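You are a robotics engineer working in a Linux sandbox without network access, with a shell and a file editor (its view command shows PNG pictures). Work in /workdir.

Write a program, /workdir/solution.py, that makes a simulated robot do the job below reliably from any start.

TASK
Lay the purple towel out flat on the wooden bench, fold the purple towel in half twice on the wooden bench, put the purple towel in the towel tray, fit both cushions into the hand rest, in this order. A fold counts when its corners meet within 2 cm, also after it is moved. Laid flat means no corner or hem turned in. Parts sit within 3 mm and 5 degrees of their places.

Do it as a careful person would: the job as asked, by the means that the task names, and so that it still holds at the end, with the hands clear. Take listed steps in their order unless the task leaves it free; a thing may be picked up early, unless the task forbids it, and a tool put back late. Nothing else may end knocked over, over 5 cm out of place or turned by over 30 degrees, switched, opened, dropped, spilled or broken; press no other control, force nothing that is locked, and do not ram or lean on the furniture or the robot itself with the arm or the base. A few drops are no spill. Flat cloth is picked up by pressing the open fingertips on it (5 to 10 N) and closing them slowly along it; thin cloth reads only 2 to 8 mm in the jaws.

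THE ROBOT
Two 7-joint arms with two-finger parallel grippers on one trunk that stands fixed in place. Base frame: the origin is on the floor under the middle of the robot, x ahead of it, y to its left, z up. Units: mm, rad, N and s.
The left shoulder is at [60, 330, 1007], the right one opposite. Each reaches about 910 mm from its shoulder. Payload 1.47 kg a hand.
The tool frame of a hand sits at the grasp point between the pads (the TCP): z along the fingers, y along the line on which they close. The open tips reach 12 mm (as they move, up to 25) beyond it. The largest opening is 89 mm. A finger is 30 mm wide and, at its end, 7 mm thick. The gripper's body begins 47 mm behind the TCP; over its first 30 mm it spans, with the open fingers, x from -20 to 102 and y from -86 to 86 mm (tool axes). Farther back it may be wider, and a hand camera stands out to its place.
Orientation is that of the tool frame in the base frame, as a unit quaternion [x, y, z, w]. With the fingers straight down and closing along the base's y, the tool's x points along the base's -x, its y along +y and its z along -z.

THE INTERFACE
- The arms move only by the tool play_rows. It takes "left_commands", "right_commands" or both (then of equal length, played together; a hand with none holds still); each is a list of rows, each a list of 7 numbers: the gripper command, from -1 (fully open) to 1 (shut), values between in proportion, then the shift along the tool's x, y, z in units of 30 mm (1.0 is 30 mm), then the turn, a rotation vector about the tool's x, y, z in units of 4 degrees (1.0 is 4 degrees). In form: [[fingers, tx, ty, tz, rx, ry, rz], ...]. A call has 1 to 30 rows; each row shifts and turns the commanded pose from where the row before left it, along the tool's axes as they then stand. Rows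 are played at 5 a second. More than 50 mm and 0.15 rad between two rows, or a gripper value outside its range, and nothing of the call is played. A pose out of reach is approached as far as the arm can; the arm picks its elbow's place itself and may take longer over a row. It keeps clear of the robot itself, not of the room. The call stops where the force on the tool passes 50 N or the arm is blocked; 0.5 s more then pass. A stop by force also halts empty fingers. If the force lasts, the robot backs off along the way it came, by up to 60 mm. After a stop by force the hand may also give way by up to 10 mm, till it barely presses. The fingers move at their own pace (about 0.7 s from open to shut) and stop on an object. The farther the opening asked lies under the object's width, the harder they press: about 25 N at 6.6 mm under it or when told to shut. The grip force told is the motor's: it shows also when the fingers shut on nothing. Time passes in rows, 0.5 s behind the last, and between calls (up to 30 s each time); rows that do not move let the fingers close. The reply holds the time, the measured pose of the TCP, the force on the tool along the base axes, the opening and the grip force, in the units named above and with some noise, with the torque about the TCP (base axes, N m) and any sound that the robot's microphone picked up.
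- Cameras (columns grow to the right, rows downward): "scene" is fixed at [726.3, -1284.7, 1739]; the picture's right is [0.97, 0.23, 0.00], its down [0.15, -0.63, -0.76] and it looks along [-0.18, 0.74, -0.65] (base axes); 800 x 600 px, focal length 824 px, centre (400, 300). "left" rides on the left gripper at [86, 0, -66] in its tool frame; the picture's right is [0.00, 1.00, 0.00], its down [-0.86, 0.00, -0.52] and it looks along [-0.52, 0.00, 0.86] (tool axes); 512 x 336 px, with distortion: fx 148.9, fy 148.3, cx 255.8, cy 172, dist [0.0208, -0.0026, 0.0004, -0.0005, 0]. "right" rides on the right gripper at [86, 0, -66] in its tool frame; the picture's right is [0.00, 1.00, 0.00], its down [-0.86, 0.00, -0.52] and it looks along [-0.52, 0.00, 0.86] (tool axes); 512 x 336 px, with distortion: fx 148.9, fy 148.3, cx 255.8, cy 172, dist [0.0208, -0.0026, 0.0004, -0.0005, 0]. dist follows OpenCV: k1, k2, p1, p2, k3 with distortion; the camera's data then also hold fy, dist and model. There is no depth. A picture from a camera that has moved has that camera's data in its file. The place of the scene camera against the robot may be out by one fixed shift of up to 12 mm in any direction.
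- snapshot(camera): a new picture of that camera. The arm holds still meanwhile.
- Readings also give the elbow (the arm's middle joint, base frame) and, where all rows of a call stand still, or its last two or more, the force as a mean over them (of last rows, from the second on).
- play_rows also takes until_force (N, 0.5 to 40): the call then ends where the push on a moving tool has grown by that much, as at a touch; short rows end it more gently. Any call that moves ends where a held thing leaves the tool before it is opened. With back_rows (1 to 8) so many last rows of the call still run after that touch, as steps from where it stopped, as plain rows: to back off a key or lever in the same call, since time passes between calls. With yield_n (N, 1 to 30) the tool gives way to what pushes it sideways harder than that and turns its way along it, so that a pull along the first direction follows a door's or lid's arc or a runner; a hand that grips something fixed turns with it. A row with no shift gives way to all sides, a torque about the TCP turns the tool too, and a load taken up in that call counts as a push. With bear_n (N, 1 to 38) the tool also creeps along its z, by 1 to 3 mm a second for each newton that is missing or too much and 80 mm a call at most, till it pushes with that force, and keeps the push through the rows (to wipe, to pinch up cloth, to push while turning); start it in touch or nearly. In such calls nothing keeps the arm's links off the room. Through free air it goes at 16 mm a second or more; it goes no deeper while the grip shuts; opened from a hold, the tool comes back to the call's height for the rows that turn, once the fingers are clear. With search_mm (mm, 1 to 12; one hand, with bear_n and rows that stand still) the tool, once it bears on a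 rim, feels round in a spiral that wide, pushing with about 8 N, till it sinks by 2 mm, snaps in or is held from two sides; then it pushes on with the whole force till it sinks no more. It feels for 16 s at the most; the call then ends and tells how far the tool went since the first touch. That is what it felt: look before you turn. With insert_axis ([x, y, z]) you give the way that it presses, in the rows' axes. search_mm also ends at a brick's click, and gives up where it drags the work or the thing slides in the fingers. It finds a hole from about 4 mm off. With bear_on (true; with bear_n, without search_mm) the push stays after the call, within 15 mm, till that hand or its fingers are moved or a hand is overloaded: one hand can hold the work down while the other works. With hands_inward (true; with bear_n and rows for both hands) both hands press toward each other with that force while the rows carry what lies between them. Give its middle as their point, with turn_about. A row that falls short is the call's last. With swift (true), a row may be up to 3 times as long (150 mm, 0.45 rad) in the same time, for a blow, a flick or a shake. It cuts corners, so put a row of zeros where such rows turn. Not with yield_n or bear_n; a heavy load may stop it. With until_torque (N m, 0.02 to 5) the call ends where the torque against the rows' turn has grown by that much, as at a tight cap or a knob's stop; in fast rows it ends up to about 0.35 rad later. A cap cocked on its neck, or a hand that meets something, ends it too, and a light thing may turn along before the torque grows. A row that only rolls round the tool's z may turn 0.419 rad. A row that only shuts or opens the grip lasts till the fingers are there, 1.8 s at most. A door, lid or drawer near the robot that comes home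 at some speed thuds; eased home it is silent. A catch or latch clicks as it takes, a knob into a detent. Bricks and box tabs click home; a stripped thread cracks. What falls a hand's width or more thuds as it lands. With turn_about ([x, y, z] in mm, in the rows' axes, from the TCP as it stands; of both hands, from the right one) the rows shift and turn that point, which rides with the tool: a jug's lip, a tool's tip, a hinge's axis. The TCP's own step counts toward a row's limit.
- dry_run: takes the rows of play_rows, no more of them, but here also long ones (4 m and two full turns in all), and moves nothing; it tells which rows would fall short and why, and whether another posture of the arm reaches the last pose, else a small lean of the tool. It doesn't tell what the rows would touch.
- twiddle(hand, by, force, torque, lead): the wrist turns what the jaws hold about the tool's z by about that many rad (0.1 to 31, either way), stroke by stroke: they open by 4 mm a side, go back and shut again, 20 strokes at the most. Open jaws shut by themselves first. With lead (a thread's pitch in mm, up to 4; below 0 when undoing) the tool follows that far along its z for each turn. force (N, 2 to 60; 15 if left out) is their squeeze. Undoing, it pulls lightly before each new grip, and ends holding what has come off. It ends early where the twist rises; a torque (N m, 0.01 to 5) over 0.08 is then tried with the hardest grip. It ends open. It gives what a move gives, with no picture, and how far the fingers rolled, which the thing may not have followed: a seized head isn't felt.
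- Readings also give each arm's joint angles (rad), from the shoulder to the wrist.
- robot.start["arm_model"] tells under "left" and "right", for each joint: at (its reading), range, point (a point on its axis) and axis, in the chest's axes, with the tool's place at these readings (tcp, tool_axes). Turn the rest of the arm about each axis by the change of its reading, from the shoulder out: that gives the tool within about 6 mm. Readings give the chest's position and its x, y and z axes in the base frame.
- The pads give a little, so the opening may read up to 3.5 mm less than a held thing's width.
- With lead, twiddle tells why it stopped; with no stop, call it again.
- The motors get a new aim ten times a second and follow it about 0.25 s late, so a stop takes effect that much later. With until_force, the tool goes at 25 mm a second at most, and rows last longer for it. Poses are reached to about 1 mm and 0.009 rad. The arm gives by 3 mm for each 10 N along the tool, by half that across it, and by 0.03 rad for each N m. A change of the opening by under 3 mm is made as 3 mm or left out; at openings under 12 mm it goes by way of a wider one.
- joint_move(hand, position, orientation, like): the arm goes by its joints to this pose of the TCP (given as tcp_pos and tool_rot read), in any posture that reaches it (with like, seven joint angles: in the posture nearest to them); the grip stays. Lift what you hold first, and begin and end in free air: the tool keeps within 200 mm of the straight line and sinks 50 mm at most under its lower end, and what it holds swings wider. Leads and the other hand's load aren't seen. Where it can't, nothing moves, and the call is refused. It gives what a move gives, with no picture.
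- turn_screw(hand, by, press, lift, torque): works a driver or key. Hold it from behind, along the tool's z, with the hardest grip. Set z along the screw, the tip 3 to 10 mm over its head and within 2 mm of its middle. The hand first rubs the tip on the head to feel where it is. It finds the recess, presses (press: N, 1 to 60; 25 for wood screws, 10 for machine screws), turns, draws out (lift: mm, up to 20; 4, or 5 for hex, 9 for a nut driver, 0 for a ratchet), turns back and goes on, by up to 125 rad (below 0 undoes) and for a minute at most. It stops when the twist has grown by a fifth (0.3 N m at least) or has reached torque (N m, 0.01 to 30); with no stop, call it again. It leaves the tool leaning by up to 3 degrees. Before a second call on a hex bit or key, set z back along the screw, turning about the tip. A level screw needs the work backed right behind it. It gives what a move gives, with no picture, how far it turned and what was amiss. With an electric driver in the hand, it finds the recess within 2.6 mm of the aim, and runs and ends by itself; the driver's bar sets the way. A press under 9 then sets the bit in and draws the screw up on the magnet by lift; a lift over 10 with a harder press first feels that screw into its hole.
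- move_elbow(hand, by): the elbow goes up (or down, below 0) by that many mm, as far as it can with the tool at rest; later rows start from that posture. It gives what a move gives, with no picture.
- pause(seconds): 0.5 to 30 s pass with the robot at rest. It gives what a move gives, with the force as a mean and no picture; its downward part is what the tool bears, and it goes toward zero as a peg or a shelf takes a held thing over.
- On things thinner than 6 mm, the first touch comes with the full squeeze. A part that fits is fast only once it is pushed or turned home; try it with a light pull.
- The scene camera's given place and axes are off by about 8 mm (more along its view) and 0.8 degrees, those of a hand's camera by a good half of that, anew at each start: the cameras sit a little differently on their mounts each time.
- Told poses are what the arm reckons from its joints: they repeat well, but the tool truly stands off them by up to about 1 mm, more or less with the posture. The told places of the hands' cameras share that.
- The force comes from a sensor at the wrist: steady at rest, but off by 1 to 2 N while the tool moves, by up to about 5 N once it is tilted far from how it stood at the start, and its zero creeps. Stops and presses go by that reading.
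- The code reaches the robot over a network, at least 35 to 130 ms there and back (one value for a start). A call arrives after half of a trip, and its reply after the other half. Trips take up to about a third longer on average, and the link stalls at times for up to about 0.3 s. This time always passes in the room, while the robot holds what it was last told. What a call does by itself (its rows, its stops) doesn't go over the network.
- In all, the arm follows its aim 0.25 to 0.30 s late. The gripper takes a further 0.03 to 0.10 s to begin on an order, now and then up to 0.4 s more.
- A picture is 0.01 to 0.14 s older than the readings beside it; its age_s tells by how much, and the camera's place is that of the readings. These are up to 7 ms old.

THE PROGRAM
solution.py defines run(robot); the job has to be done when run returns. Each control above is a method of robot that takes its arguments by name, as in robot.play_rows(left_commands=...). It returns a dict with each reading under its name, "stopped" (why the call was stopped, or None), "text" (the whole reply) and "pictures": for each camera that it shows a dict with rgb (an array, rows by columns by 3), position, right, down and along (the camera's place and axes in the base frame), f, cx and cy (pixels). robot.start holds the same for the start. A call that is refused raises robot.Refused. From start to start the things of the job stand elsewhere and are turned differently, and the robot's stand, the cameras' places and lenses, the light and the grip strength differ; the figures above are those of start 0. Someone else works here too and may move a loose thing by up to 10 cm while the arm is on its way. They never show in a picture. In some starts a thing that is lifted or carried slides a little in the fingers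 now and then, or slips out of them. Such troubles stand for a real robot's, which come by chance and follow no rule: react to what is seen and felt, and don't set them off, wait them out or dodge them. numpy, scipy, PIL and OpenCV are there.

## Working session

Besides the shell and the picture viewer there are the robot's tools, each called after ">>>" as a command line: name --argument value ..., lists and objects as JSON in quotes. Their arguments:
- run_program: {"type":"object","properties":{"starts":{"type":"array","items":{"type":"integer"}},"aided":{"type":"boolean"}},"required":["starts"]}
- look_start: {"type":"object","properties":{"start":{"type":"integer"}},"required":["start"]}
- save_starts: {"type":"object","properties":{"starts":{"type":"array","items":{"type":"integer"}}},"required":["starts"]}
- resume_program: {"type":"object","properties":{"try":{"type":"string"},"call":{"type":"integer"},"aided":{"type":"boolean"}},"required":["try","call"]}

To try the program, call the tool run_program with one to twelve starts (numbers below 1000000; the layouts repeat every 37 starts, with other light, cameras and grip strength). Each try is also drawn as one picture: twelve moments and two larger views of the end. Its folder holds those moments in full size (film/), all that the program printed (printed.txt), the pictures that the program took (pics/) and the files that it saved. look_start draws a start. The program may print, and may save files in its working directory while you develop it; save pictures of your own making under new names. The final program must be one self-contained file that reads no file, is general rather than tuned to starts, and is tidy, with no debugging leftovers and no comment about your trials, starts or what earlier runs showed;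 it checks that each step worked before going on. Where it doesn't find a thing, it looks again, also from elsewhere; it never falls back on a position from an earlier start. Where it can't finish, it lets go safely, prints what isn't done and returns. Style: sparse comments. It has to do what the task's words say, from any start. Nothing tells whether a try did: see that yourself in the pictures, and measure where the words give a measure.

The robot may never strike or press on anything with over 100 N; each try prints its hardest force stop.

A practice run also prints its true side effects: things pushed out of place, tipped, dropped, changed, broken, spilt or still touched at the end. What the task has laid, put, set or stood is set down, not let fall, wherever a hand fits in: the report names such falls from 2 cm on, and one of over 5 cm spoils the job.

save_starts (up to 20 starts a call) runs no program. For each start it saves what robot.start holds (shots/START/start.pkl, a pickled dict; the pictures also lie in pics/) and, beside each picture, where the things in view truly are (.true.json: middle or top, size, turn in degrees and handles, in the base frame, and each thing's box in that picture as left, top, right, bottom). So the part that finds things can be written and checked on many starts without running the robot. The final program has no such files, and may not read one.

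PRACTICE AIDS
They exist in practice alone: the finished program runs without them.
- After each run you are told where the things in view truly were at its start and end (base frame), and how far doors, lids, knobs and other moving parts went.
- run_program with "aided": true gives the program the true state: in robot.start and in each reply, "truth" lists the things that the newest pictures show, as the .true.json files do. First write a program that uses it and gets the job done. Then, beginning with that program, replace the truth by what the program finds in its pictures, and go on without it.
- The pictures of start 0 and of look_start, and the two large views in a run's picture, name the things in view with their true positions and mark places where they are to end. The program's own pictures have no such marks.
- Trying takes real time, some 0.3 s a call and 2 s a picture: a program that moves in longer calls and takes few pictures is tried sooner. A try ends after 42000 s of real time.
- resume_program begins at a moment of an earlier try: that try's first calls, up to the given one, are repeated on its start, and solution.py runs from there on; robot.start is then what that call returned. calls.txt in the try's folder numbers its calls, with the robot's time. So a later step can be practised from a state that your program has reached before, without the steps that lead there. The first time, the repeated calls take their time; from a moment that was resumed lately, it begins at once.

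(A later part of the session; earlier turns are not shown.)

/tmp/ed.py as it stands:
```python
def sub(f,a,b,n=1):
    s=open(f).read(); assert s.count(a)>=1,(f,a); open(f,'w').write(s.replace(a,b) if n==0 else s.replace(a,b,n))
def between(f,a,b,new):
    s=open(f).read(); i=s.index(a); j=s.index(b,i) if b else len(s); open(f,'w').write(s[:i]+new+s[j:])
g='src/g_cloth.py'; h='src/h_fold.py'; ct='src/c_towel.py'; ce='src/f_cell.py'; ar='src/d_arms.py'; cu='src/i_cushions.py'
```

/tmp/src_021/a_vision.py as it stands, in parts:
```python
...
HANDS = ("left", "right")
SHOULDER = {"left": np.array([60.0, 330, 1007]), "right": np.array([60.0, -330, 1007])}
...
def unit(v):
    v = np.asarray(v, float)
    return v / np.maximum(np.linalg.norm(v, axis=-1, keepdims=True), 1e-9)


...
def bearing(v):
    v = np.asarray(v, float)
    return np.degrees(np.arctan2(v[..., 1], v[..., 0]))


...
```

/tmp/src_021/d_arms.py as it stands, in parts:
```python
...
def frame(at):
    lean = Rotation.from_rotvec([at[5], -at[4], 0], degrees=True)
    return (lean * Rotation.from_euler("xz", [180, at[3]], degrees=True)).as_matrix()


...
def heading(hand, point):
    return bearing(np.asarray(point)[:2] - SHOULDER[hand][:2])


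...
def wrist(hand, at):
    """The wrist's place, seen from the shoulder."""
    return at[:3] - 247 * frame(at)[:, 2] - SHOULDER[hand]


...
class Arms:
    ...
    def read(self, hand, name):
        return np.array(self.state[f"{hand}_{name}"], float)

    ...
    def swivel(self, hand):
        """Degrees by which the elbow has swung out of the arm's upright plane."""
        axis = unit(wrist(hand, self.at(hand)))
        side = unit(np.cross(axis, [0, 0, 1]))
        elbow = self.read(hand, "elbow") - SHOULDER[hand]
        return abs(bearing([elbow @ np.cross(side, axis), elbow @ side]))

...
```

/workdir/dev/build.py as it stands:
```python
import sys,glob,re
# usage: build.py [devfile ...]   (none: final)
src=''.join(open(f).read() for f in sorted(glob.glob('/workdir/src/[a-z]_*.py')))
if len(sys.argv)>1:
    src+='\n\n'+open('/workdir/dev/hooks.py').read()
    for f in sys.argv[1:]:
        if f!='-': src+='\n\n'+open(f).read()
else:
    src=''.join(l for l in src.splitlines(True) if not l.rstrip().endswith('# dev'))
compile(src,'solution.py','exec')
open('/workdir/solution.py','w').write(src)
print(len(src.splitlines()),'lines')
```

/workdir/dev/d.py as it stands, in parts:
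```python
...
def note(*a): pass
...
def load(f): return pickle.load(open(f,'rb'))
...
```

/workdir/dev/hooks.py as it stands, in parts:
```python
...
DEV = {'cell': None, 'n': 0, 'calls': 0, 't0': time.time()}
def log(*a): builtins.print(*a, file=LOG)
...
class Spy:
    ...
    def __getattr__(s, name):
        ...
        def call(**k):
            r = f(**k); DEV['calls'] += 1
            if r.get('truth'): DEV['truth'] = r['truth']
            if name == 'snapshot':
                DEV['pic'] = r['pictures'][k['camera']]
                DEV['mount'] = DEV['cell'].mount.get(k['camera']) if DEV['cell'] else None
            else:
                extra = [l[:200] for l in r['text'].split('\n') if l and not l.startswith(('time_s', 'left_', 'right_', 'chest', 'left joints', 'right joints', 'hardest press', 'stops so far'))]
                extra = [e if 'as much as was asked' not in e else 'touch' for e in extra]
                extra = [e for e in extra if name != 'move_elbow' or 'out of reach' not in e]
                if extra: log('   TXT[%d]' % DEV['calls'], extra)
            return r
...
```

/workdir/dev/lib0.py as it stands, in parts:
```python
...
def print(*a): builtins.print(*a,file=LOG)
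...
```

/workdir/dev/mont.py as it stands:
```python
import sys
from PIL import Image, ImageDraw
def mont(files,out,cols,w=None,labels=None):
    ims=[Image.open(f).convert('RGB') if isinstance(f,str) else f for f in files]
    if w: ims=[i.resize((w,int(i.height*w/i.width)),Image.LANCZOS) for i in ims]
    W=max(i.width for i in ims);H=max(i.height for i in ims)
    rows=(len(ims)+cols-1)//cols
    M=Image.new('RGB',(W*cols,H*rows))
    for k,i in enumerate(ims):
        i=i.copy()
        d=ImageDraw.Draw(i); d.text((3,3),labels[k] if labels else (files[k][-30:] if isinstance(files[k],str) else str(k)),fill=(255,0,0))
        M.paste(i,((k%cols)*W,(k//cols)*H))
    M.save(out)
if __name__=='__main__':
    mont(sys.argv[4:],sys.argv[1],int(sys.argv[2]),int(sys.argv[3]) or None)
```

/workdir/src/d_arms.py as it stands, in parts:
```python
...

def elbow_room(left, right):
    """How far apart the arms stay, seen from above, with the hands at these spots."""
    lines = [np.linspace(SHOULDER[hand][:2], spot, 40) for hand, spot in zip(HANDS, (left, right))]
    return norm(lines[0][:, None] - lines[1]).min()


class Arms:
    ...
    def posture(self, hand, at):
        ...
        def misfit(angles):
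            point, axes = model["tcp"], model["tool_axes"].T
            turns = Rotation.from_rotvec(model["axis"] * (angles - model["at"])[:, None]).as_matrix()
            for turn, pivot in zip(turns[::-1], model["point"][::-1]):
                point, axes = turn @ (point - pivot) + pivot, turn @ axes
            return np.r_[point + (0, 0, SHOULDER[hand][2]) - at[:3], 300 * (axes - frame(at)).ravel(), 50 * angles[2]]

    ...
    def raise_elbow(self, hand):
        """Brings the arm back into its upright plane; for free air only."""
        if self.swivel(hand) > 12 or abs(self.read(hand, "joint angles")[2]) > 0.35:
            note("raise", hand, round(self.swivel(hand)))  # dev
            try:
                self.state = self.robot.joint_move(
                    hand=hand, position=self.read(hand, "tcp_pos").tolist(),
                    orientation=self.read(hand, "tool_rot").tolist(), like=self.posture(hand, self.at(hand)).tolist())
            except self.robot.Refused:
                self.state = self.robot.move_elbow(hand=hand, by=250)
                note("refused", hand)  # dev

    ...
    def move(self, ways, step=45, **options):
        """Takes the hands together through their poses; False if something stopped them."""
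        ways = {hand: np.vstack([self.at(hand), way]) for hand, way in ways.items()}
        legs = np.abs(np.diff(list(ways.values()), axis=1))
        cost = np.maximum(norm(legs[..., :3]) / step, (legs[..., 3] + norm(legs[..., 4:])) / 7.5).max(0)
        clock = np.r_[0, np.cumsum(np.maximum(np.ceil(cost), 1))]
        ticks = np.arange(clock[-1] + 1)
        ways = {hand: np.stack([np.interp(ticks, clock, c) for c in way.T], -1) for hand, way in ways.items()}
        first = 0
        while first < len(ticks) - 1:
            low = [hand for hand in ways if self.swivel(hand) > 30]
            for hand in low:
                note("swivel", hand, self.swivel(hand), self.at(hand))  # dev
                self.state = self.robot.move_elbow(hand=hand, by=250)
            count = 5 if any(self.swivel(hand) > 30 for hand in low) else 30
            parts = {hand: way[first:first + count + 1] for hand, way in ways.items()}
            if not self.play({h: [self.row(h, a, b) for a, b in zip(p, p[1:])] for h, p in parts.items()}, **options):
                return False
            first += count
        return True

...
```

View /workdir/runs/022_start4/film.png

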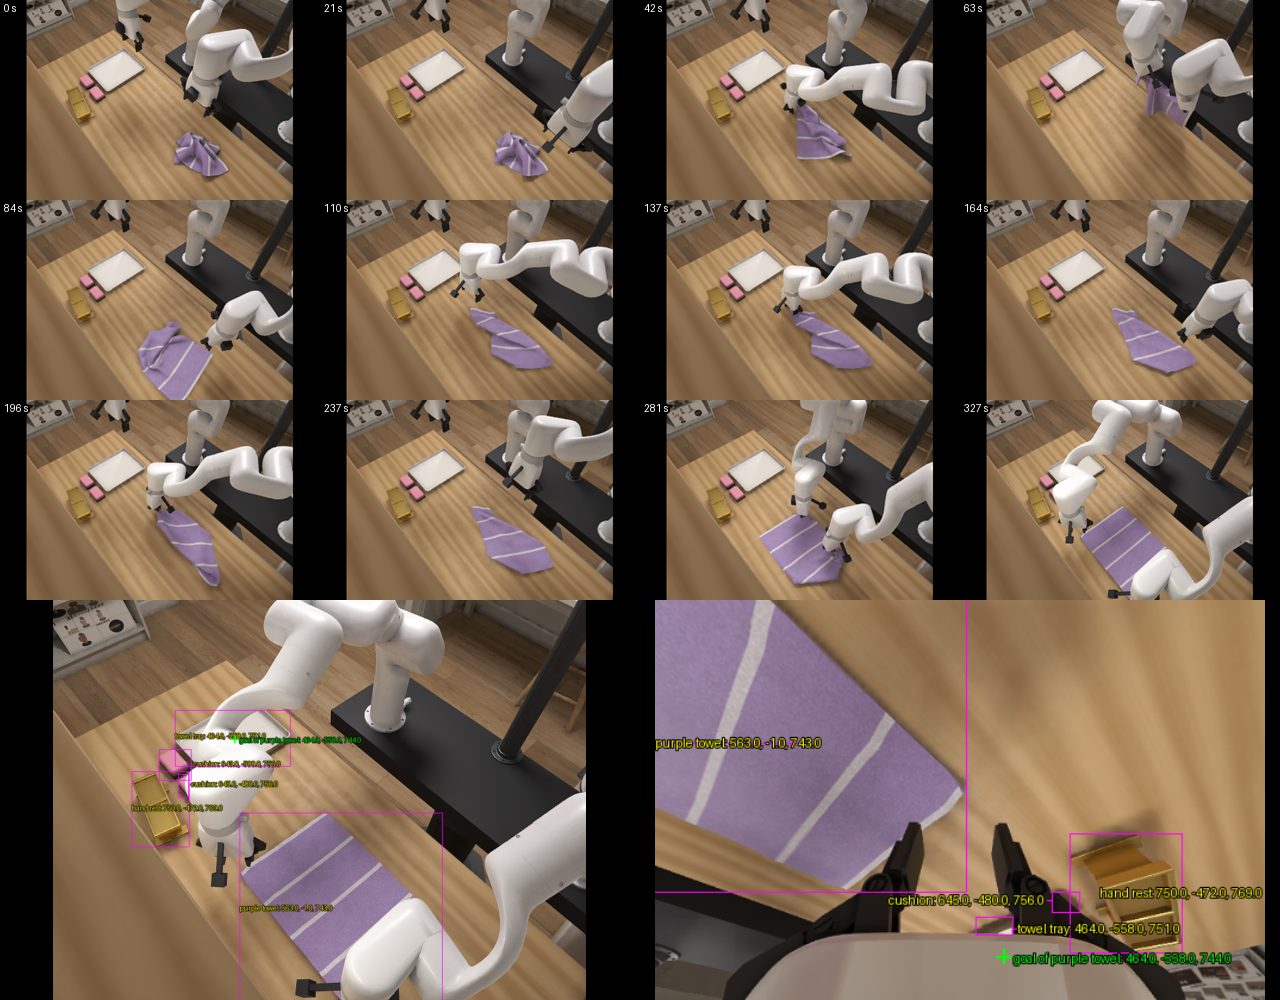

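```bash
cd /workdir; ls runs | grep -E "^01[0-3]"; tail -32 runs/012_start30/solution.py | cut -c1-200; cut -c1-170 runs/012_start30/log.txt | head -40; grep -h -A1 "leant" runs/01[145]_start*/log.txt | cut -c1-190 | head -30
```

```text
010_start30
011_start0
011_start3
011_start30
011_start4
012_start30
013_start0
013_start3
013_start30
013_start4


def run(robot):
    cell = Cell(robot)
    rec=[]
    def put(tag):
        rec.append((tag,{k:v for k,v in cell.state.items() if k not in('pictures','truth','text')}))
        log(tag,cell.state['time_s'],cell.at('left'),'elbow',cell.read('left','elbow'),np.degrees(cell.read('left','joint angles')), '| R', cell.at('right'),cell.read('right','elbow'),np.degrees(cell.
    def go(p,turn,n=1,lean=(0,0)):
        a={h:cell.at(h) for h in HANDS}
        g={'left':pose(p,turn,lean),'right':pose([p[0],-p[1]-200,p[2]],-turn,(lean[0],-lean[1]))}
        for k in np.arange(1,n+1)/n:
            cell.move({h:a[h]+(g[h]-a[h])*k for h in HANDS}); put('go')
    put('start')
    go([450,200,1050],0,6)
    go([450,200,1050],90,3)
    go([450,200,1050],-90,6)
    go([450,200,1050],0,3)
    for _ in range(3): cell.shift(HANDS,[0,0,0]); put('still')
    go([660,60,900],-70,3)
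    go([340,240,1060],-60,4)
    go([660,240,900],-45,4)
    cell.state=cell.robot.move_elbow(hand='left',by=200); put('elbow up')
    cell.state=cell.robot.move_elbow(hand='right',by=200); put('elbow up')
    go([340,240,1060],-60,4)
    cell.state=cell.robot.move_elbow(hand='left',by=200); put('elbow up')
    cell.state=cell.robot.move_elbow(hand='right',by=200); put('elbow up')
    go([550,200,900],-170,4)
    go([340,240,1060],-80,4)
    go([660,240,900],-45,4)
    go([500,50,1000],0,3,(18,0))
    keep('rec',(rec,robot.start['arm_model']))
mount {'left': array([ 3. , -1.8, -7.6, -0. , -0.4,  0.6]), 'right': array([-3.2, -0.4,  1.7,  0.3, -0.2, -0.7])}
start 0.0 [ 474.   238.7 1015.  -180.1   -0.    -0.1] elbow [  64.1  351.8 1304. ] [  36.7  -11.2  -22.4  120.    -4.4   70.4 -163.9] | R [ 380.3 -571.2 1104.4 -180.2    
go 2.0 [ 469.9  232.2 1020.9 -150.     0.    -0.1] elbow [  61.   350.1 1304. ] [  34.   -11.6  -18.9  119.6   -3.9   71.3 -133.3] | R [ 391.9 -542.9 1094.7 -150.2    0. 
go 3.7 [ 465.8  226.1 1027.3 -119.9    0.1   -0.1] elbow [  57.9  347.8 1304. ] [  31.2  -12.   -15.4  119.3   -3.3   72.3 -102.7] | R [ 404.  -514.  1087.1 -119.7    0.1
go 5.1 [ 462.2  218.9 1032.   -90.1    0.     0. ] elbow [  55.   345.  1304.2] [ 28.5 -12.1 -11.9 118.8  -2.6  73.2 -72.4] | R [ 415.6 -485.3 1076.9  -90.2   -0.2    0. 
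go 6.7 [ 458.2  213.1 1039.3  -60.1    0.    -0. ] elbow [  52.   342.9 1303.9] [ 25.8 -12.5  -8.5 118.1  -1.9  74.3 -42.1] | R [ 426.8 -457.1 1068.3  -60.5    0.2   -0.1
go 8.4 [ 453.9  206.3 1043.7  -29.9   -0.    -0.1] elbow [  48.9  340.  1304. ] [ 22.9 -12.8  -5.  117.8  -1.1  75.1 -11.5] | R [ 437.7 -428.6 1059.6  -29.9    0.1    0.4
go 10.0 [ 449.5  199.9 1050.5   -0.2   -0.    -0.1] elbow [  44.9  336.9 1303.9] [ 20.1 -13.3  -1.5 117.2  -0.2  76.1  18.5] | R [ 450.5 -400.2 1049.8    0.1   -0.1   -0.
go 11.6 [ 449.7  199.9 1050.4   30.    -0.1   -0.1] elbow [  43.9  334.1 1303.9] [ 16.8 -13.3   1.4 117.2   0.5  76.1  48.1] | R [ 450.4 -400.8 1049.8  -30.1   -0.1    0.
go 13.3 [ 449.4  199.8 1050.4   60.    -0.1    0.2] elbow [  43.   330.1 1304. ] [ 13.6 -13.2   4.4 117.    0.9  76.3  77.6] | R [ 449.7 -399.7 1049.6  -60.     0.2   -0.
go 14.9 [ 450.5  200.2 1049.6   89.8    0.2    0.2] elbow [  42.   327.  1304.2] [ 10.3 -13.4   7.3 117.3   1.5  75.9 106.9] | R [ 450.4 -400.  1050.5  -89.8    0.1   -0.
go 16.5 [ 450.4  200.  1049.9   59.6    0.3    0. ] elbow [  42.   329.9 1304. ] [ 13.1 -13.4   4.8 117.4   1.   75.8  77.2] | R [ 450.4 -399.9 1050.5  -59.7    0.1   -0.
go 18.0 [ 450.4  200.3 1049.4   30.1   -0.2    0.2] elbow [  45.  332. 1304.] [ 15.8 -13.    2.4 117.    0.5  76.2  48. ] | R [ 450.3 -400.4 1050.3  -29.8    0.1   -0. ] 
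go 19.6 [ 450.3  200.2 1050.3   -0.5    0.5    0.1] elbow [  43.1  336.  1304.1] [ 18.5 -13.5   0.  117.5  -0.2  75.6  18.2] | R [ 449.9 -399.7 1050.3   -0.1   -0.2   -0.
go 21.2 [ 449.9  200.1 1049.9  -29.7   -0.1   -0.3] elbow [  46.7  342.1 1304.1] [ 24.6 -13.3  -5.7 117.2  -0.9  76.  -10.5] | R [ 450.7 -400.3 1050.2   29.8    0.3    0.
go 22.9 [ 450.2  200.2 1049.7  -60.1   -0.1    0.1] elbow [  47.9  343.9 1304.1] [ 27.3 -13.3  -7.9 117.2  -1.9  76.1 -40.1] | R [ 449.9 -399.4 1050.1   60.4   -0.1   -0.
go 24.5 [ 449.9  200.4 1050.7  -90.2   -0.1    0.1] elbow [  49.2  347.1 1304. ] [ 29.9 -13.5 -10.2 117.1  -2.5  76.2 -69.5] | R [ 449.5 -400.1 1050.    89.9    0.1    0.
go 26.1 [ 449.8  200.5 1050.7  -59.7   -0.1    0.1] elbow [  48.1  343.  1304.1] [ 26.5 -13.3  -7.2 117.   -1.8  76.3 -39.9] | R [ 449.9 -400.2 1049.9   59.7   -0.1   -0.
go 27.6 [ 450.1  199.9 1049.6  -30.3   -0.1    0. ] elbow [  46.9  340.1 1304. ] [ 23.2 -13.2  -4.3 117.2  -1.   76.1 -10.9] | R [ 449.9 -400.4 1050.    29.9   -0.1   -0.
go 29.2 [ 450.6  200.1 1050.     0.     0.1    0. ] elbow [  45.  337. 1304.] [ 19.9 -13.3  -1.3 117.3  -0.4  75.9  18.7] | R [ 450.  -399.8 1049.7    0.1    0.1    0.1] 
still 30.1 [ 450.5  199.9 1049.9    0.     0.1    0. ] elbow [  45.  337. 1304.] [ 19.9 -13.2  -1.3 117.2  -0.4  75.9  18.7] | R [ 450.1 -399.9 1050.6    0.2    0.1    0.
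still 30.9 [ 450.5  199.9 1050.     0.     0.1    0. ] elbow [  45.  337. 1304.] [ 19.9 -13.2  -1.3 117.2  -0.4  75.9  18.7] | R [ 450.1 -399.9 1050.5    0.2    0.1    0.
still 31.7 [ 450.5  199.9 1049.9    0.     0.1    0. ] elbow [  45.  337. 1304.] [ 19.9 -13.2  -1.3 117.2  -0.4  75.9  18.7] | R [ 450.1 -399.9 1050.5    0.2    0.1    0.
go 33.3 [ 519.6  153.  1000.1  -23.2    0.2    0.2] elbow [ 124.1  305.  1297. ] [ 21.9   3.2  -0.8 107.8  -0.2  69.   -2. ] | R [ 520.3 -352.8 1000.3   23.5   -0.     0.
go 34.8 [590.5 106.9 950.6 -46.7   0.   -0.3] elbow [ 202.9  272.9 1262.1] [ 21.1  21.    2.   92.4  -0.5  66.5 -23.6] | R [ 590.1 -307.1  950.3   46.9    0.1    0.2] [ 1
go 37.1 [659.9  59.8 900.6 -70.2   0.2   0.4] elbow [ 274.9  238.  1192. ] [ 22.6  41.5   2.8  68.5  -2.4  70.  -44.7] | R [ 660.  -260.9  901.    69.6    0.3   -0.2] [ 2
go 39.1 [580.2 104.5 939.4 -67.6  -0.1  -0.1] elbow [ 197.9  275.  1265. ] [ 20.8  19.8   3.1  95.9  -1.1  64.3 -43.3] | R [ 580.3 -306.   940.3   67.4    0.2   -0.3] [ 1
go 40.5 [499.6 150.  980.4 -65.    0.3   0.2] elbow [ 110.  309. 1300.] [ 19.6   0.4   2.8 114.3  -0.4  65.1 -42.4] | R [ 500.  -350.1  980.7   64.6   -0.     0.3] [  82.
go 41.7 [ 420.6  195.7 1020.3  -62.7    0.     0.3] elbow [  21.1  341.  1302. ] [ 18.5 -17.9   1.8 126.4   0.4  71.6 -42.5] | R [ 419.6 -395.8 1020.1   62.7    0.3   -0.
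go 43.0 [ 340.1  239.8 1059.9  -60.    -0.1    0.1] elbow [ -65.   368.9 1274. ] [ 17.4 -36.3   0.3 133.7   0.2  82.7 -42.3] | R [ 340.7 -439.8 1059.7   59.9   -0.     0.
go 44.8 [ 419.6  239.6 1021.2  -56.1   -0.1    0.1] elbow [   6.9  346.1 1300.2] [ 15.6 -20.8  -1.2 128.7  -0.5  72.2 -41.5] | R [ 419.7 -439.6 1020.2   56.2   -0.2   -0.
go 46.2 [500.  239.7 979.7 -52.7  -0.3   0.2] elbow [  91.   324.  1302.9] [ 14.2  -4.   -2.5 119.3  -0.3  65.1 -40.8] | R [ 500.3 -439.9  979.5   52.6   -0.     0.4] [  
go 48.0 [580.  239.6 940.6 -48.8   0.3  -0.2] elbow [ 170.   308.  1283.1] [ 12.9  12.   -3.4 106.5   1.   61.2 -39.6] | R [ 580.9 -439.8  940.4   48.7   -0.1   -0. ] [ 1
go 49.8 [660.8 240.6 899.5 -44.8  -0.1  -0.1] elbow [ 248.9  296.  1233.9] [ 11.3  30.1  -3.7  87.2   2.3  63.  -37.7] | R [ 660.1 -440.3  899.6   44.9    0.3   -0. ] [ 2
   TXT[33] ['left hand out of reach, approached as far as the arm can: row 1']
elbow up 50.7 [660.6 240.5 899.6 -44.8  -0.1  -0.1] elbow [ 248.9  296.  1233.9] [ 11.4  30.1  -3.7  87.2   2.3  63.  -37.7] | R [ 660.  -440.3  899.7   44.9    0.3   -0.
   TXT[34] ['right hand out of reach, approached as far as the arm can: row 1']
elbow up 51.7 [660.6 240.5 899.6 -44.8  -0.1  -0.1] elbow [ 248.9  296.  1233.9] [ 11.4  30.1  -3.7  87.2   2.3  63.  -37.7] | R [ 660.  -440.3  899.7   44.9    0.3   -0.
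go 52.8 [580.4 240.1 939.7 -48.7   0.2  -0.2] elbow [ 172.1  308.  1282. ] [ 12.4  12.3  -2.9 106.3   0.9  61.2 -39.6] | R [ 580.1 -440.6  939.6   48.4    0.4   -0.1] [ 1
go 54.6 [500.7 240.1 979.4 -52.5  -0.3   0.3] elbow [  92.1  324.1 1302.9] [ 13.3  -3.9  -1.7 119.2  -0.3  65.1 -40.7] | R [ 500.2 -440.6  980.9   52.5   -0.3    0.4] [  
   TXT[16] ['the left forearm leant on something, up to 48 N', 'stops so far: 1', 'stopped in row 12 (left hand): the arm was blocked (forearm on something outside); the commanded pose is no
[16] lifted t=37.0 wall=312 l [406.1 140.9 998.4 -60.8   0.3   0.1] F[-0.3 -0.2  0. ] w4.4 g26 r [ 379.4  -79.5 1001.2   26.8    0.1   -0.2] F[ 0.  -0.1  0.1] w4.8 g25
--
   TXT[17] ['the left forearm leant on something, up to 77 N', 'hardest press of base, trunk or arm so far: 76 N', 'stops so far: 2', 'stopped in row 5 (left hand): the arm was blocked (fore
[17] taut t=39.3 wall=346 l [ 396.6  147.5 1004.4  -61.6    0.6    1.2] F[-0.2 -0.6 -0.1] w4.4 g25 r [ 374.7  -87.1 1008.2   27.2    0.1   -0.2] F[ 0.1  0.2 -0.2] w4.8 g25
--
   TXT[18] ['the left forearm leant on something, up to 38 N', 'hardest press of base, trunk or arm so far: 76 N', 'stops so far: 3', 'stopped in row 2 (left hand): the arm was blocked (fore
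[18] laid t=40.2 wall=360 l [ 391.6  149.1 1007.   -60.     0.8    1.2] F[-0.2 -0.2 -0.6] w4.4 g25 r [ 373.6  -82.5 1010.5   29.1   -0.     0.1] F[-0.3  0.3  0.3] w4.8 g25
--
   TXT[19] ['the left forearm leant on something, up to 25 N', 'hardest press of base, trunk or arm so far: 76 N', 'stops so far: 3']
   TXT[20] ['the left forearm leant on something, up to 28 N', 'hardest press of base, trunk or arm so far: 76 N', 'stops so far: 3']
[20] released t=43.4 wall=384
--
   TXT[16] ['the left forearm leant on something, up to 61 N', 'stops so far: 1', 'stopped in row 10 (left hand): the arm was blocked (forearm on something outside); the commanded pose is no
[16] lifted t=40.2 wall=359 l [456.4 135.  945.7 -59.3   0.1   0.5] F[ 0.  -0.1 -0.2] w4.0 g28 r [403.9 -90.7 953.5 -10.6   0.    0.3] F[ 0.   0.  -0.3] w4.0 g28
--
   TXT[17] ['the left forearm leant on something, up to 14 N', 'stops so far: 2', 'stopped in row 3 (left hand): the arm was blocked (forearm on something outside); the commanded pose is now
[17] taut t=41.3 wall=372 l [453.7 137.8 949.3 -59.2   0.    0.5] F[-0.2 -0.3  0. ] w4.0 g28 r [402.4 -92.6 956.   -9.9   0.1   0.2] F[-0.1  0.1  0. ] w4.0 g28
--
   TXT[18] ['the left forearm leant on something, up to 58 N', 'hardest press of base, trunk or arm so far: 56 N', 'stops so far: 3', 'stopped in row 2 (left hand): the arm was blocked (fore
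[18] laid t=43.0 wall=393 l [447.1 135.1 951.9 -59.9   0.4   1.6] F[ 0.   0.1 -0.1] w4.0 g28 r [399.8 -90.1 959.6  -7.6   0.    0.2] F[-0.2  0.  -0.3] w4.0 g28
--
   TXT[20] ['the left forearm leant on something, up to 69 N', 'hardest press of base, trunk or arm so far: 67 N', 'stops so far: 4', 'stopped in row 3 (left hand): the arm was blocked (fore
[20] released t=45.3 wall=408
--
   TXT[21] ['the left forearm leant on something, up to 40 N', 'hardest press of base, trunk or arm so far: 67 N', 'stops so far: 4']
   TXT[23] ['hardest press of base, trunk or arm so far: 67 N', 'stops so far: 4']
--
   TXT[25] ['the left forearm leant on something, up to 34 N', 'hardest press of base, trunk or arm so far: 67 N', 'stops so far: 5', 'stopped in row 16 (left hand): the arm was blocked (for
   TXT[26] ['the left forearm leant on something, up to 34 N', 'hardest press of base, trunk or arm so far: 67 N', 'stops so far: 5']
```

```bash
cd /workdir; cat > /tmp/el.py <<'E'
exec(open('/workdir/dev/d.py').read())
np.set_printoptions(precision=0, suppress=True)
st=load('shots/4/start.pkl'); model={k:np.array(v) for k,v in st['arm_model']['left'].items()}
print(model['point'],model['axis'].round(2).tolist(),np.degrees(model['at']),st['left_elbow'])
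def fk(a):
    turns=Rotation.from_rotvec(model['axis']*(a-model['at'])[:,None]).as_matrix()
    pts=np.vstack([model['point'],model['tcp']]); axes=model['tool_axes'].T; ax=model['axis'].copy()
    for k in range(6,-1,-1):
        pts[k+1:]=(pts[k+1:]-model['point'][k])@turns[k].T+model['point'][k]; axes=turns[k]@axes; ax[k+1:]=ax[k+1:]@turns[k].T
    return pts+(0,0,1007),axes,ax
def solve(at,j3):
    way=heading('left',at)
    f=lambda a:np.r_[fk(a)[0][-1]-at[:3],300*(fk(a)[1]-frame(at)).ravel(),500*(a[2]-np.radians(j3))]
    return least_squares(f,np.radians([-way-j3,-10,j3,110,0,70,at[3]-way])).x
for at in ([401.5,169.1,896.3,-138.6,1.9,1.1],[397.5,167.3,927.7,-139.4,1.3,2],[388.5,162.6,913.9,-114.8,3.3,0],[385.5,159.9,939.6,-115.8,2.9,1],[340,150,780,0,0,0],[300,200,870,0,0,0]):
    at=np.array(at,float); print(at)
    for j3 in (-40,-30,-20,0,15,30):
        a=solve(at,j3); p,_,ax=fk(a); axis=unit(wrist('left',at)); side=unit(np.cross(axis,[0,0,1])); e=p[3]-SHOULDER['left']
        print('   j',np.degrees(a),'elbow',p[3],'sw %.0f'%bearing([e@np.cross(side,axis),e@side]),'axis4',(ax[3]*100))
E
python3 /tmp/el.py
```

```text
[[ 60. 330.   0.]
 [ 60. 330.   0.]
 [ 84. 318. 292.]
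 [125. 286. 287.]
 [402.  71. 297.]
 [402.  71. 297.]
 [462.  24. 200.]] [[0.0, 0.0, -1.0], [0.45, 0.9, 0.0], [-0.08, 0.04, -1.0], [0.61, 0.79, -0.02], [-0.77, 0.6, 0.19], [0.62, 0.79, 0.0], [-0.0, 0.0, 1.0]] [  26.    5.   11.   96.   -1.   79. -142.] [125.1, 286.0, 1294.0]
[ 402.  169.  896. -139.    2.    1.]
   j [  67.  -17.  -40.  143.  -17.   50. -100.] elbow [  73.  386. 1299.] sw -11 axis4 [ 46.  87. -19.]
   j [  57.  -15.  -30.  143.  -12.   49. -103.] elbow [  64.  371. 1302.] sw -8 axis4 [ 46.  88. -13.]
   j [  46.  -14.  -20.  143.   -9.   49. -106.] elbow [  58.  358. 1303.] sw -5 axis4 [45. 89. -8.]
   j [  26.  -13.    0.  143.   -2.   48. -111.] elbow [  47.  337. 1304.] sw 0 axis4 [44. 90. -0.]
   j [  11.  -13.   15.  143.    2.   48. -115.] elbow [  39.  320. 1304.] sw 4 axis4 [43. 90.  6.]
   j [  -4.  -15.   30.  143.    8.   49. -119.] elbow [  30.  301. 1302.] sw 8 axis4 [41. 90. 13.]
[ 398.  167.  928. -139.    1.    2.]
   j [ 69. -21. -40. 140. -18.  58. -98.] elbow [  68.  403. 1295.] sw -14 axis4 [ 51.  83. -23.]
   j [  59.  -18.  -30.  140.  -14.   57. -102.] elbow [  57.  385. 1300.] sw -10 axis4 [ 49.  86. -16.]
   j [  48.  -17.  -20.  140.  -10.   56. -105.] elbow [  48.  370. 1302.] sw -6 axis4 [ 48.  87. -10.]
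   j [  27.  -16.   -0.  140.   -3.   55. -111.] elbow [  34.  343. 1303.] sw 0 axis4 [45. 89. -0.]
   j [  11.  -16.   15.  140.    2.   55. -115.] elbow [  24.  323. 1302.] sw 5 axis4 [43. 90.  7.]
   j [  -5.  -18.   30.  140.    8.   56. -120.] elbow [  14.  300. 1299.] sw 10 axis4 [40. 90. 16.]
[ 388.  163.  914. -115.    3.    0.]
   j [ 69. -23. -40. 144. -21.  53. -71.] elbow [  64.  415. 1292.] sw -16 axis4 [ 51.  82. -25.]
   j [ 59. -20. -30. 145. -15.  51. -75.] elbow [  51.  395. 1297.] sw -11 axis4 [ 50.  85. -17.]
   j [ 48. -19. -20. 145. -10.  51. -79.] elbow [  41.  378. 1300.] sw -7 axis4 [ 49.  87. -11.]
   j [ 28. -18.  -0. 145.  -2.  50. -86.] elbow [  25.  348. 1302.] sw 0 axis4 [47. 88. -0.]
   j [ 12. -18.  15. 145.   4.  50. -91.] elbow [  14.  326. 1301.] sw 5 axis4 [45. 89.  8.]
   j [ -3. -20.  30. 145.  11.  51. -96.] elbow [   2.  300. 1297.] sw 11 axis4 [42. 89. 17.]
[ 386.  160.  940. -116.    3.    1.]
   j [ 72. -26. -40. 141. -22.  59. -70.] elbow [  64.  427. 1288.] sw -18 axis4 [ 55.  79. -28.]
   j [ 61. -23. -30. 141. -16.  58. -75.] elbow [  49.  405. 1295.] sw -12 axis4 [ 53.  82. -19.]
   j [ 50. -21. -20. 142. -11.  57. -79.] elbow [  37.  386. 1298.] sw -8 axis4 [ 52.  85. -12.]
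   j [ 29. -20.  -0. 142.  -3.  56. -85.] elbow [  17.  353. 1301.] sw 0 axis4 [48. 88. -0.]
   j [ 13. -20.  15. 142.   4.  56. -91.] elbow [   4.  329. 1299.] sw 6 axis4 [45. 89.  9.]
   j [ -3. -23.  30. 142.  11.  57. -97.] elbow [ -10.  300. 1295.] sw 12 axis4 [41. 89. 19.]
[340. 150. 780.   0.   0.   0.]
   j [ 72.  -3. -40. 157.  -5.  26.  36.] elbow [  99.  319. 1302.] sw -2 axis4 [53. 85. -4.]
   j [ 62.  -3. -30. 157.  -3.  26.  35.] elbow [  97.  316. 1302.] sw -2 axis4 [53. 85. -3.]
   j [ 52.  -3. -20. 157.  -2.  26.  34.] elbow [  96.  313. 1302.] sw -1 axis4 [53. 84. -2.]
   j [ 33.  -3.  -0. 157.  -0.  26.  33.] elbow [  93.  309. 1302.] sw -0 axis4 [54. 84. -0.]
   j [ 18.  -3.  15. 157.   2.  26.  32.] elbow [  91.  306. 1302.] sw 1 axis4 [54. 84.  1.]
   j [  3.  -3.  30. 157.   3.  26.  30.] elbow [  88.  302. 1302.] sw 2 axis4 [55. 83.  3.]
[300. 200. 870.   0.   0.   0.]
   j [ 67. -40. -40. 162. -30.  55.  52.] elbow [  27.  490. 1256.] sw -25 axis4 [ 51.  75. -42.]
   j [ 57. -36. -30. 162. -22.  52.  46.] elbow [   6.  459. 1270.] sw -17 axis4 [ 50.  81. -30.]
   j [ 47. -34. -20. 163. -14.  50.  40.] elbow [ -11.  433. 1277.] sw -11 axis4 [ 50.  85. -19.]
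   j [ 28. -32.   0. 163.  -0.  49.  28.] elbow [ -39.  384. 1283.] sw -0 axis4 [48. 88. -0.]
   j [ 14. -33.  15. 163.  11.  50.  20.] elbow [ -58.  346. 1280.] sw 8 axis4 [45. 88. 14.]
   j [  0. -36.  30. 162.  22.  52.  11.] elbow [ -78.  304. 1270.] sw 17 axis4 [41. 86. 30.]
```

```bash
cd /workdir; cat > /tmp/e.py <<'E'
exec(open('/tmp/ed.py').read())
sub(ar,'''def elbow_room(''','''def twist(hand, angles):
    """How far the upper arm is turned from its best set, which keeps the left elbow off the wall; a tenth of a wrist roll goes into it."""
    return angles[2] - 0.1 * angles[6] - (0.3 if hand == "left" else 0)


def elbow_room(''')
sub(ar,'50 * angles[2]]','50 * twist(hand, angles)]')
sub(ar,'''        """Brings the arm back into its upright plane; for free air only."""
        if self.swivel(hand) > 12 or abs(self.read(hand, "joint angles")[2]) > 0.35:
            note("raise", hand, round(self.swivel(hand)))  # dev''','''        """Brings the elbow back on top; for free air only."""
        if self.swivel(hand) > 28 or abs(twist(hand, self.read(hand, "joint angles"))) > 0.14:
            note("raise", hand, round(self.swivel(hand)), round(twist(hand, self.read(hand, "joint angles")), 2))  # dev''')
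sub(ar,'self.swivel(hand) > 30','self.swivel(hand) > 35',0)
sub('dev/hooks.py',"            if r.get('truth'): DEV['truth'] = r['truth']\n","            if r.get('truth'): DEV['truth'] = r['truth']\n            if r.get('left_elbow') is not None and r['left_elbow'][1] > 345 and DEV['calls'] > 2: log('   TXT[%d] elbow' % DEV['calls'], np.array(r['left_elbow']), np.array(r['left_tcp_pos']), np.degrees(r['left_joint angles']))\n")
E
python3 /tmp/e.py; python3 - <<'E'
exec(open('/workdir/dev/d.py').read())
rec,_=load('runs/012_start30/rec.pkl')
for h in HANDS: print([int(np.degrees(r[h+'_joint angles'][2]-0.1*r[h+'_joint angles'][6])) for t,r in rec])
for s in range(0,37,3):
    st=load('shots/%d/start.pkl'%s); print(s,st['left_elbow'],np.round(st['left_tcp_pos']),round(twist('left',st['left_joint angles']),2),end=' | ')
E
python3 dev/build.py dev/e12.py
```

```text
[-6, -5, -5, -4, -4, -3, -3, -3, -3, -3, -2, -2, -1, -4, -3, -3, -3, -3, -3, -3, -3, -3, 0, 4, 7, 7, 7, 6, 4, 2, 1, 0, 0, 0, 0, 1, 2, 3, 3, 3, 3, 0, -1, -1, 2, 0, 0, 2, 3, 1, 0, -1, -2, -5, -7, -5]
[-5, -3, -1, 0, 1, 2, 4, 4, 4, 4, 3, 5, 5, 4, 4, 3, 4, 4, 4, 4, 4, 4, 8, 13, 20, 20, 18, 13, 6, 9, 10, 10, 9, 9, 9, 10, 10, 10, 7, 7, 7, 7, 7, 8, 39, 35, 31, 29, 25, 34, 39, 37, 32, 32, 33, 36]
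0 [62.0, 321.0, 1305.0] [ 389.   47. 1076.] 0.06 | 3 [46.0, 396.1, 1296.9] [ 372.  123. 1088.] -0.44 | 6 [57.0, 347.8, 1303.9] [ 437.  152. 1057.] -0.27 | 9 [117.0, 292.0, 1297.1] [ 461.   41. 1011.] 0.15 | 12 [80.8, 317.0, 1304.0] [ 451.  107. 1015.] 0.0 | 15 [42.9, 371.0, 1301.1] [ 375.  110. 1112.] -0.29 | 18 [94.1, 307.8, 1302.1] [ 455.   83. 1021.] 0.01 | 21 [120.9, 300.2, 1297.1] [ 491.   94. 1099.] 0.22 | 24 [26.0, 364.0, 1301.0] [ 374.  116. 1079.] -0.13 | 27 [76.0, 342.9, 1304.1] [ 445.  128. 1034.] -0.44 | 30 [64.1, 351.8, 1304.0] [ 474.  239. 1015.] -0.4 | 33 [31.1, 451.9, 1276.9] [ 346.  182. 1119.] -0.52 | 36 [40.1, 376.0, 1301.1] [ 375.  113. 1091.] -0.3 | 1408 lines
```

```bash
cd /workdir; cat > /tmp/e.py <<'E'
exec(open('/tmp/ed.py').read())
sub(ar,'abs(twist(hand, self.read(hand, "joint angles"))) > 0.14','not -0.14 < twist(hand, self.read(hand, "joint angles")) < 0.3')
E
python3 /tmp/e.py; python3 dev/build.py dev/e12.py
```

```text
1408 lines
```

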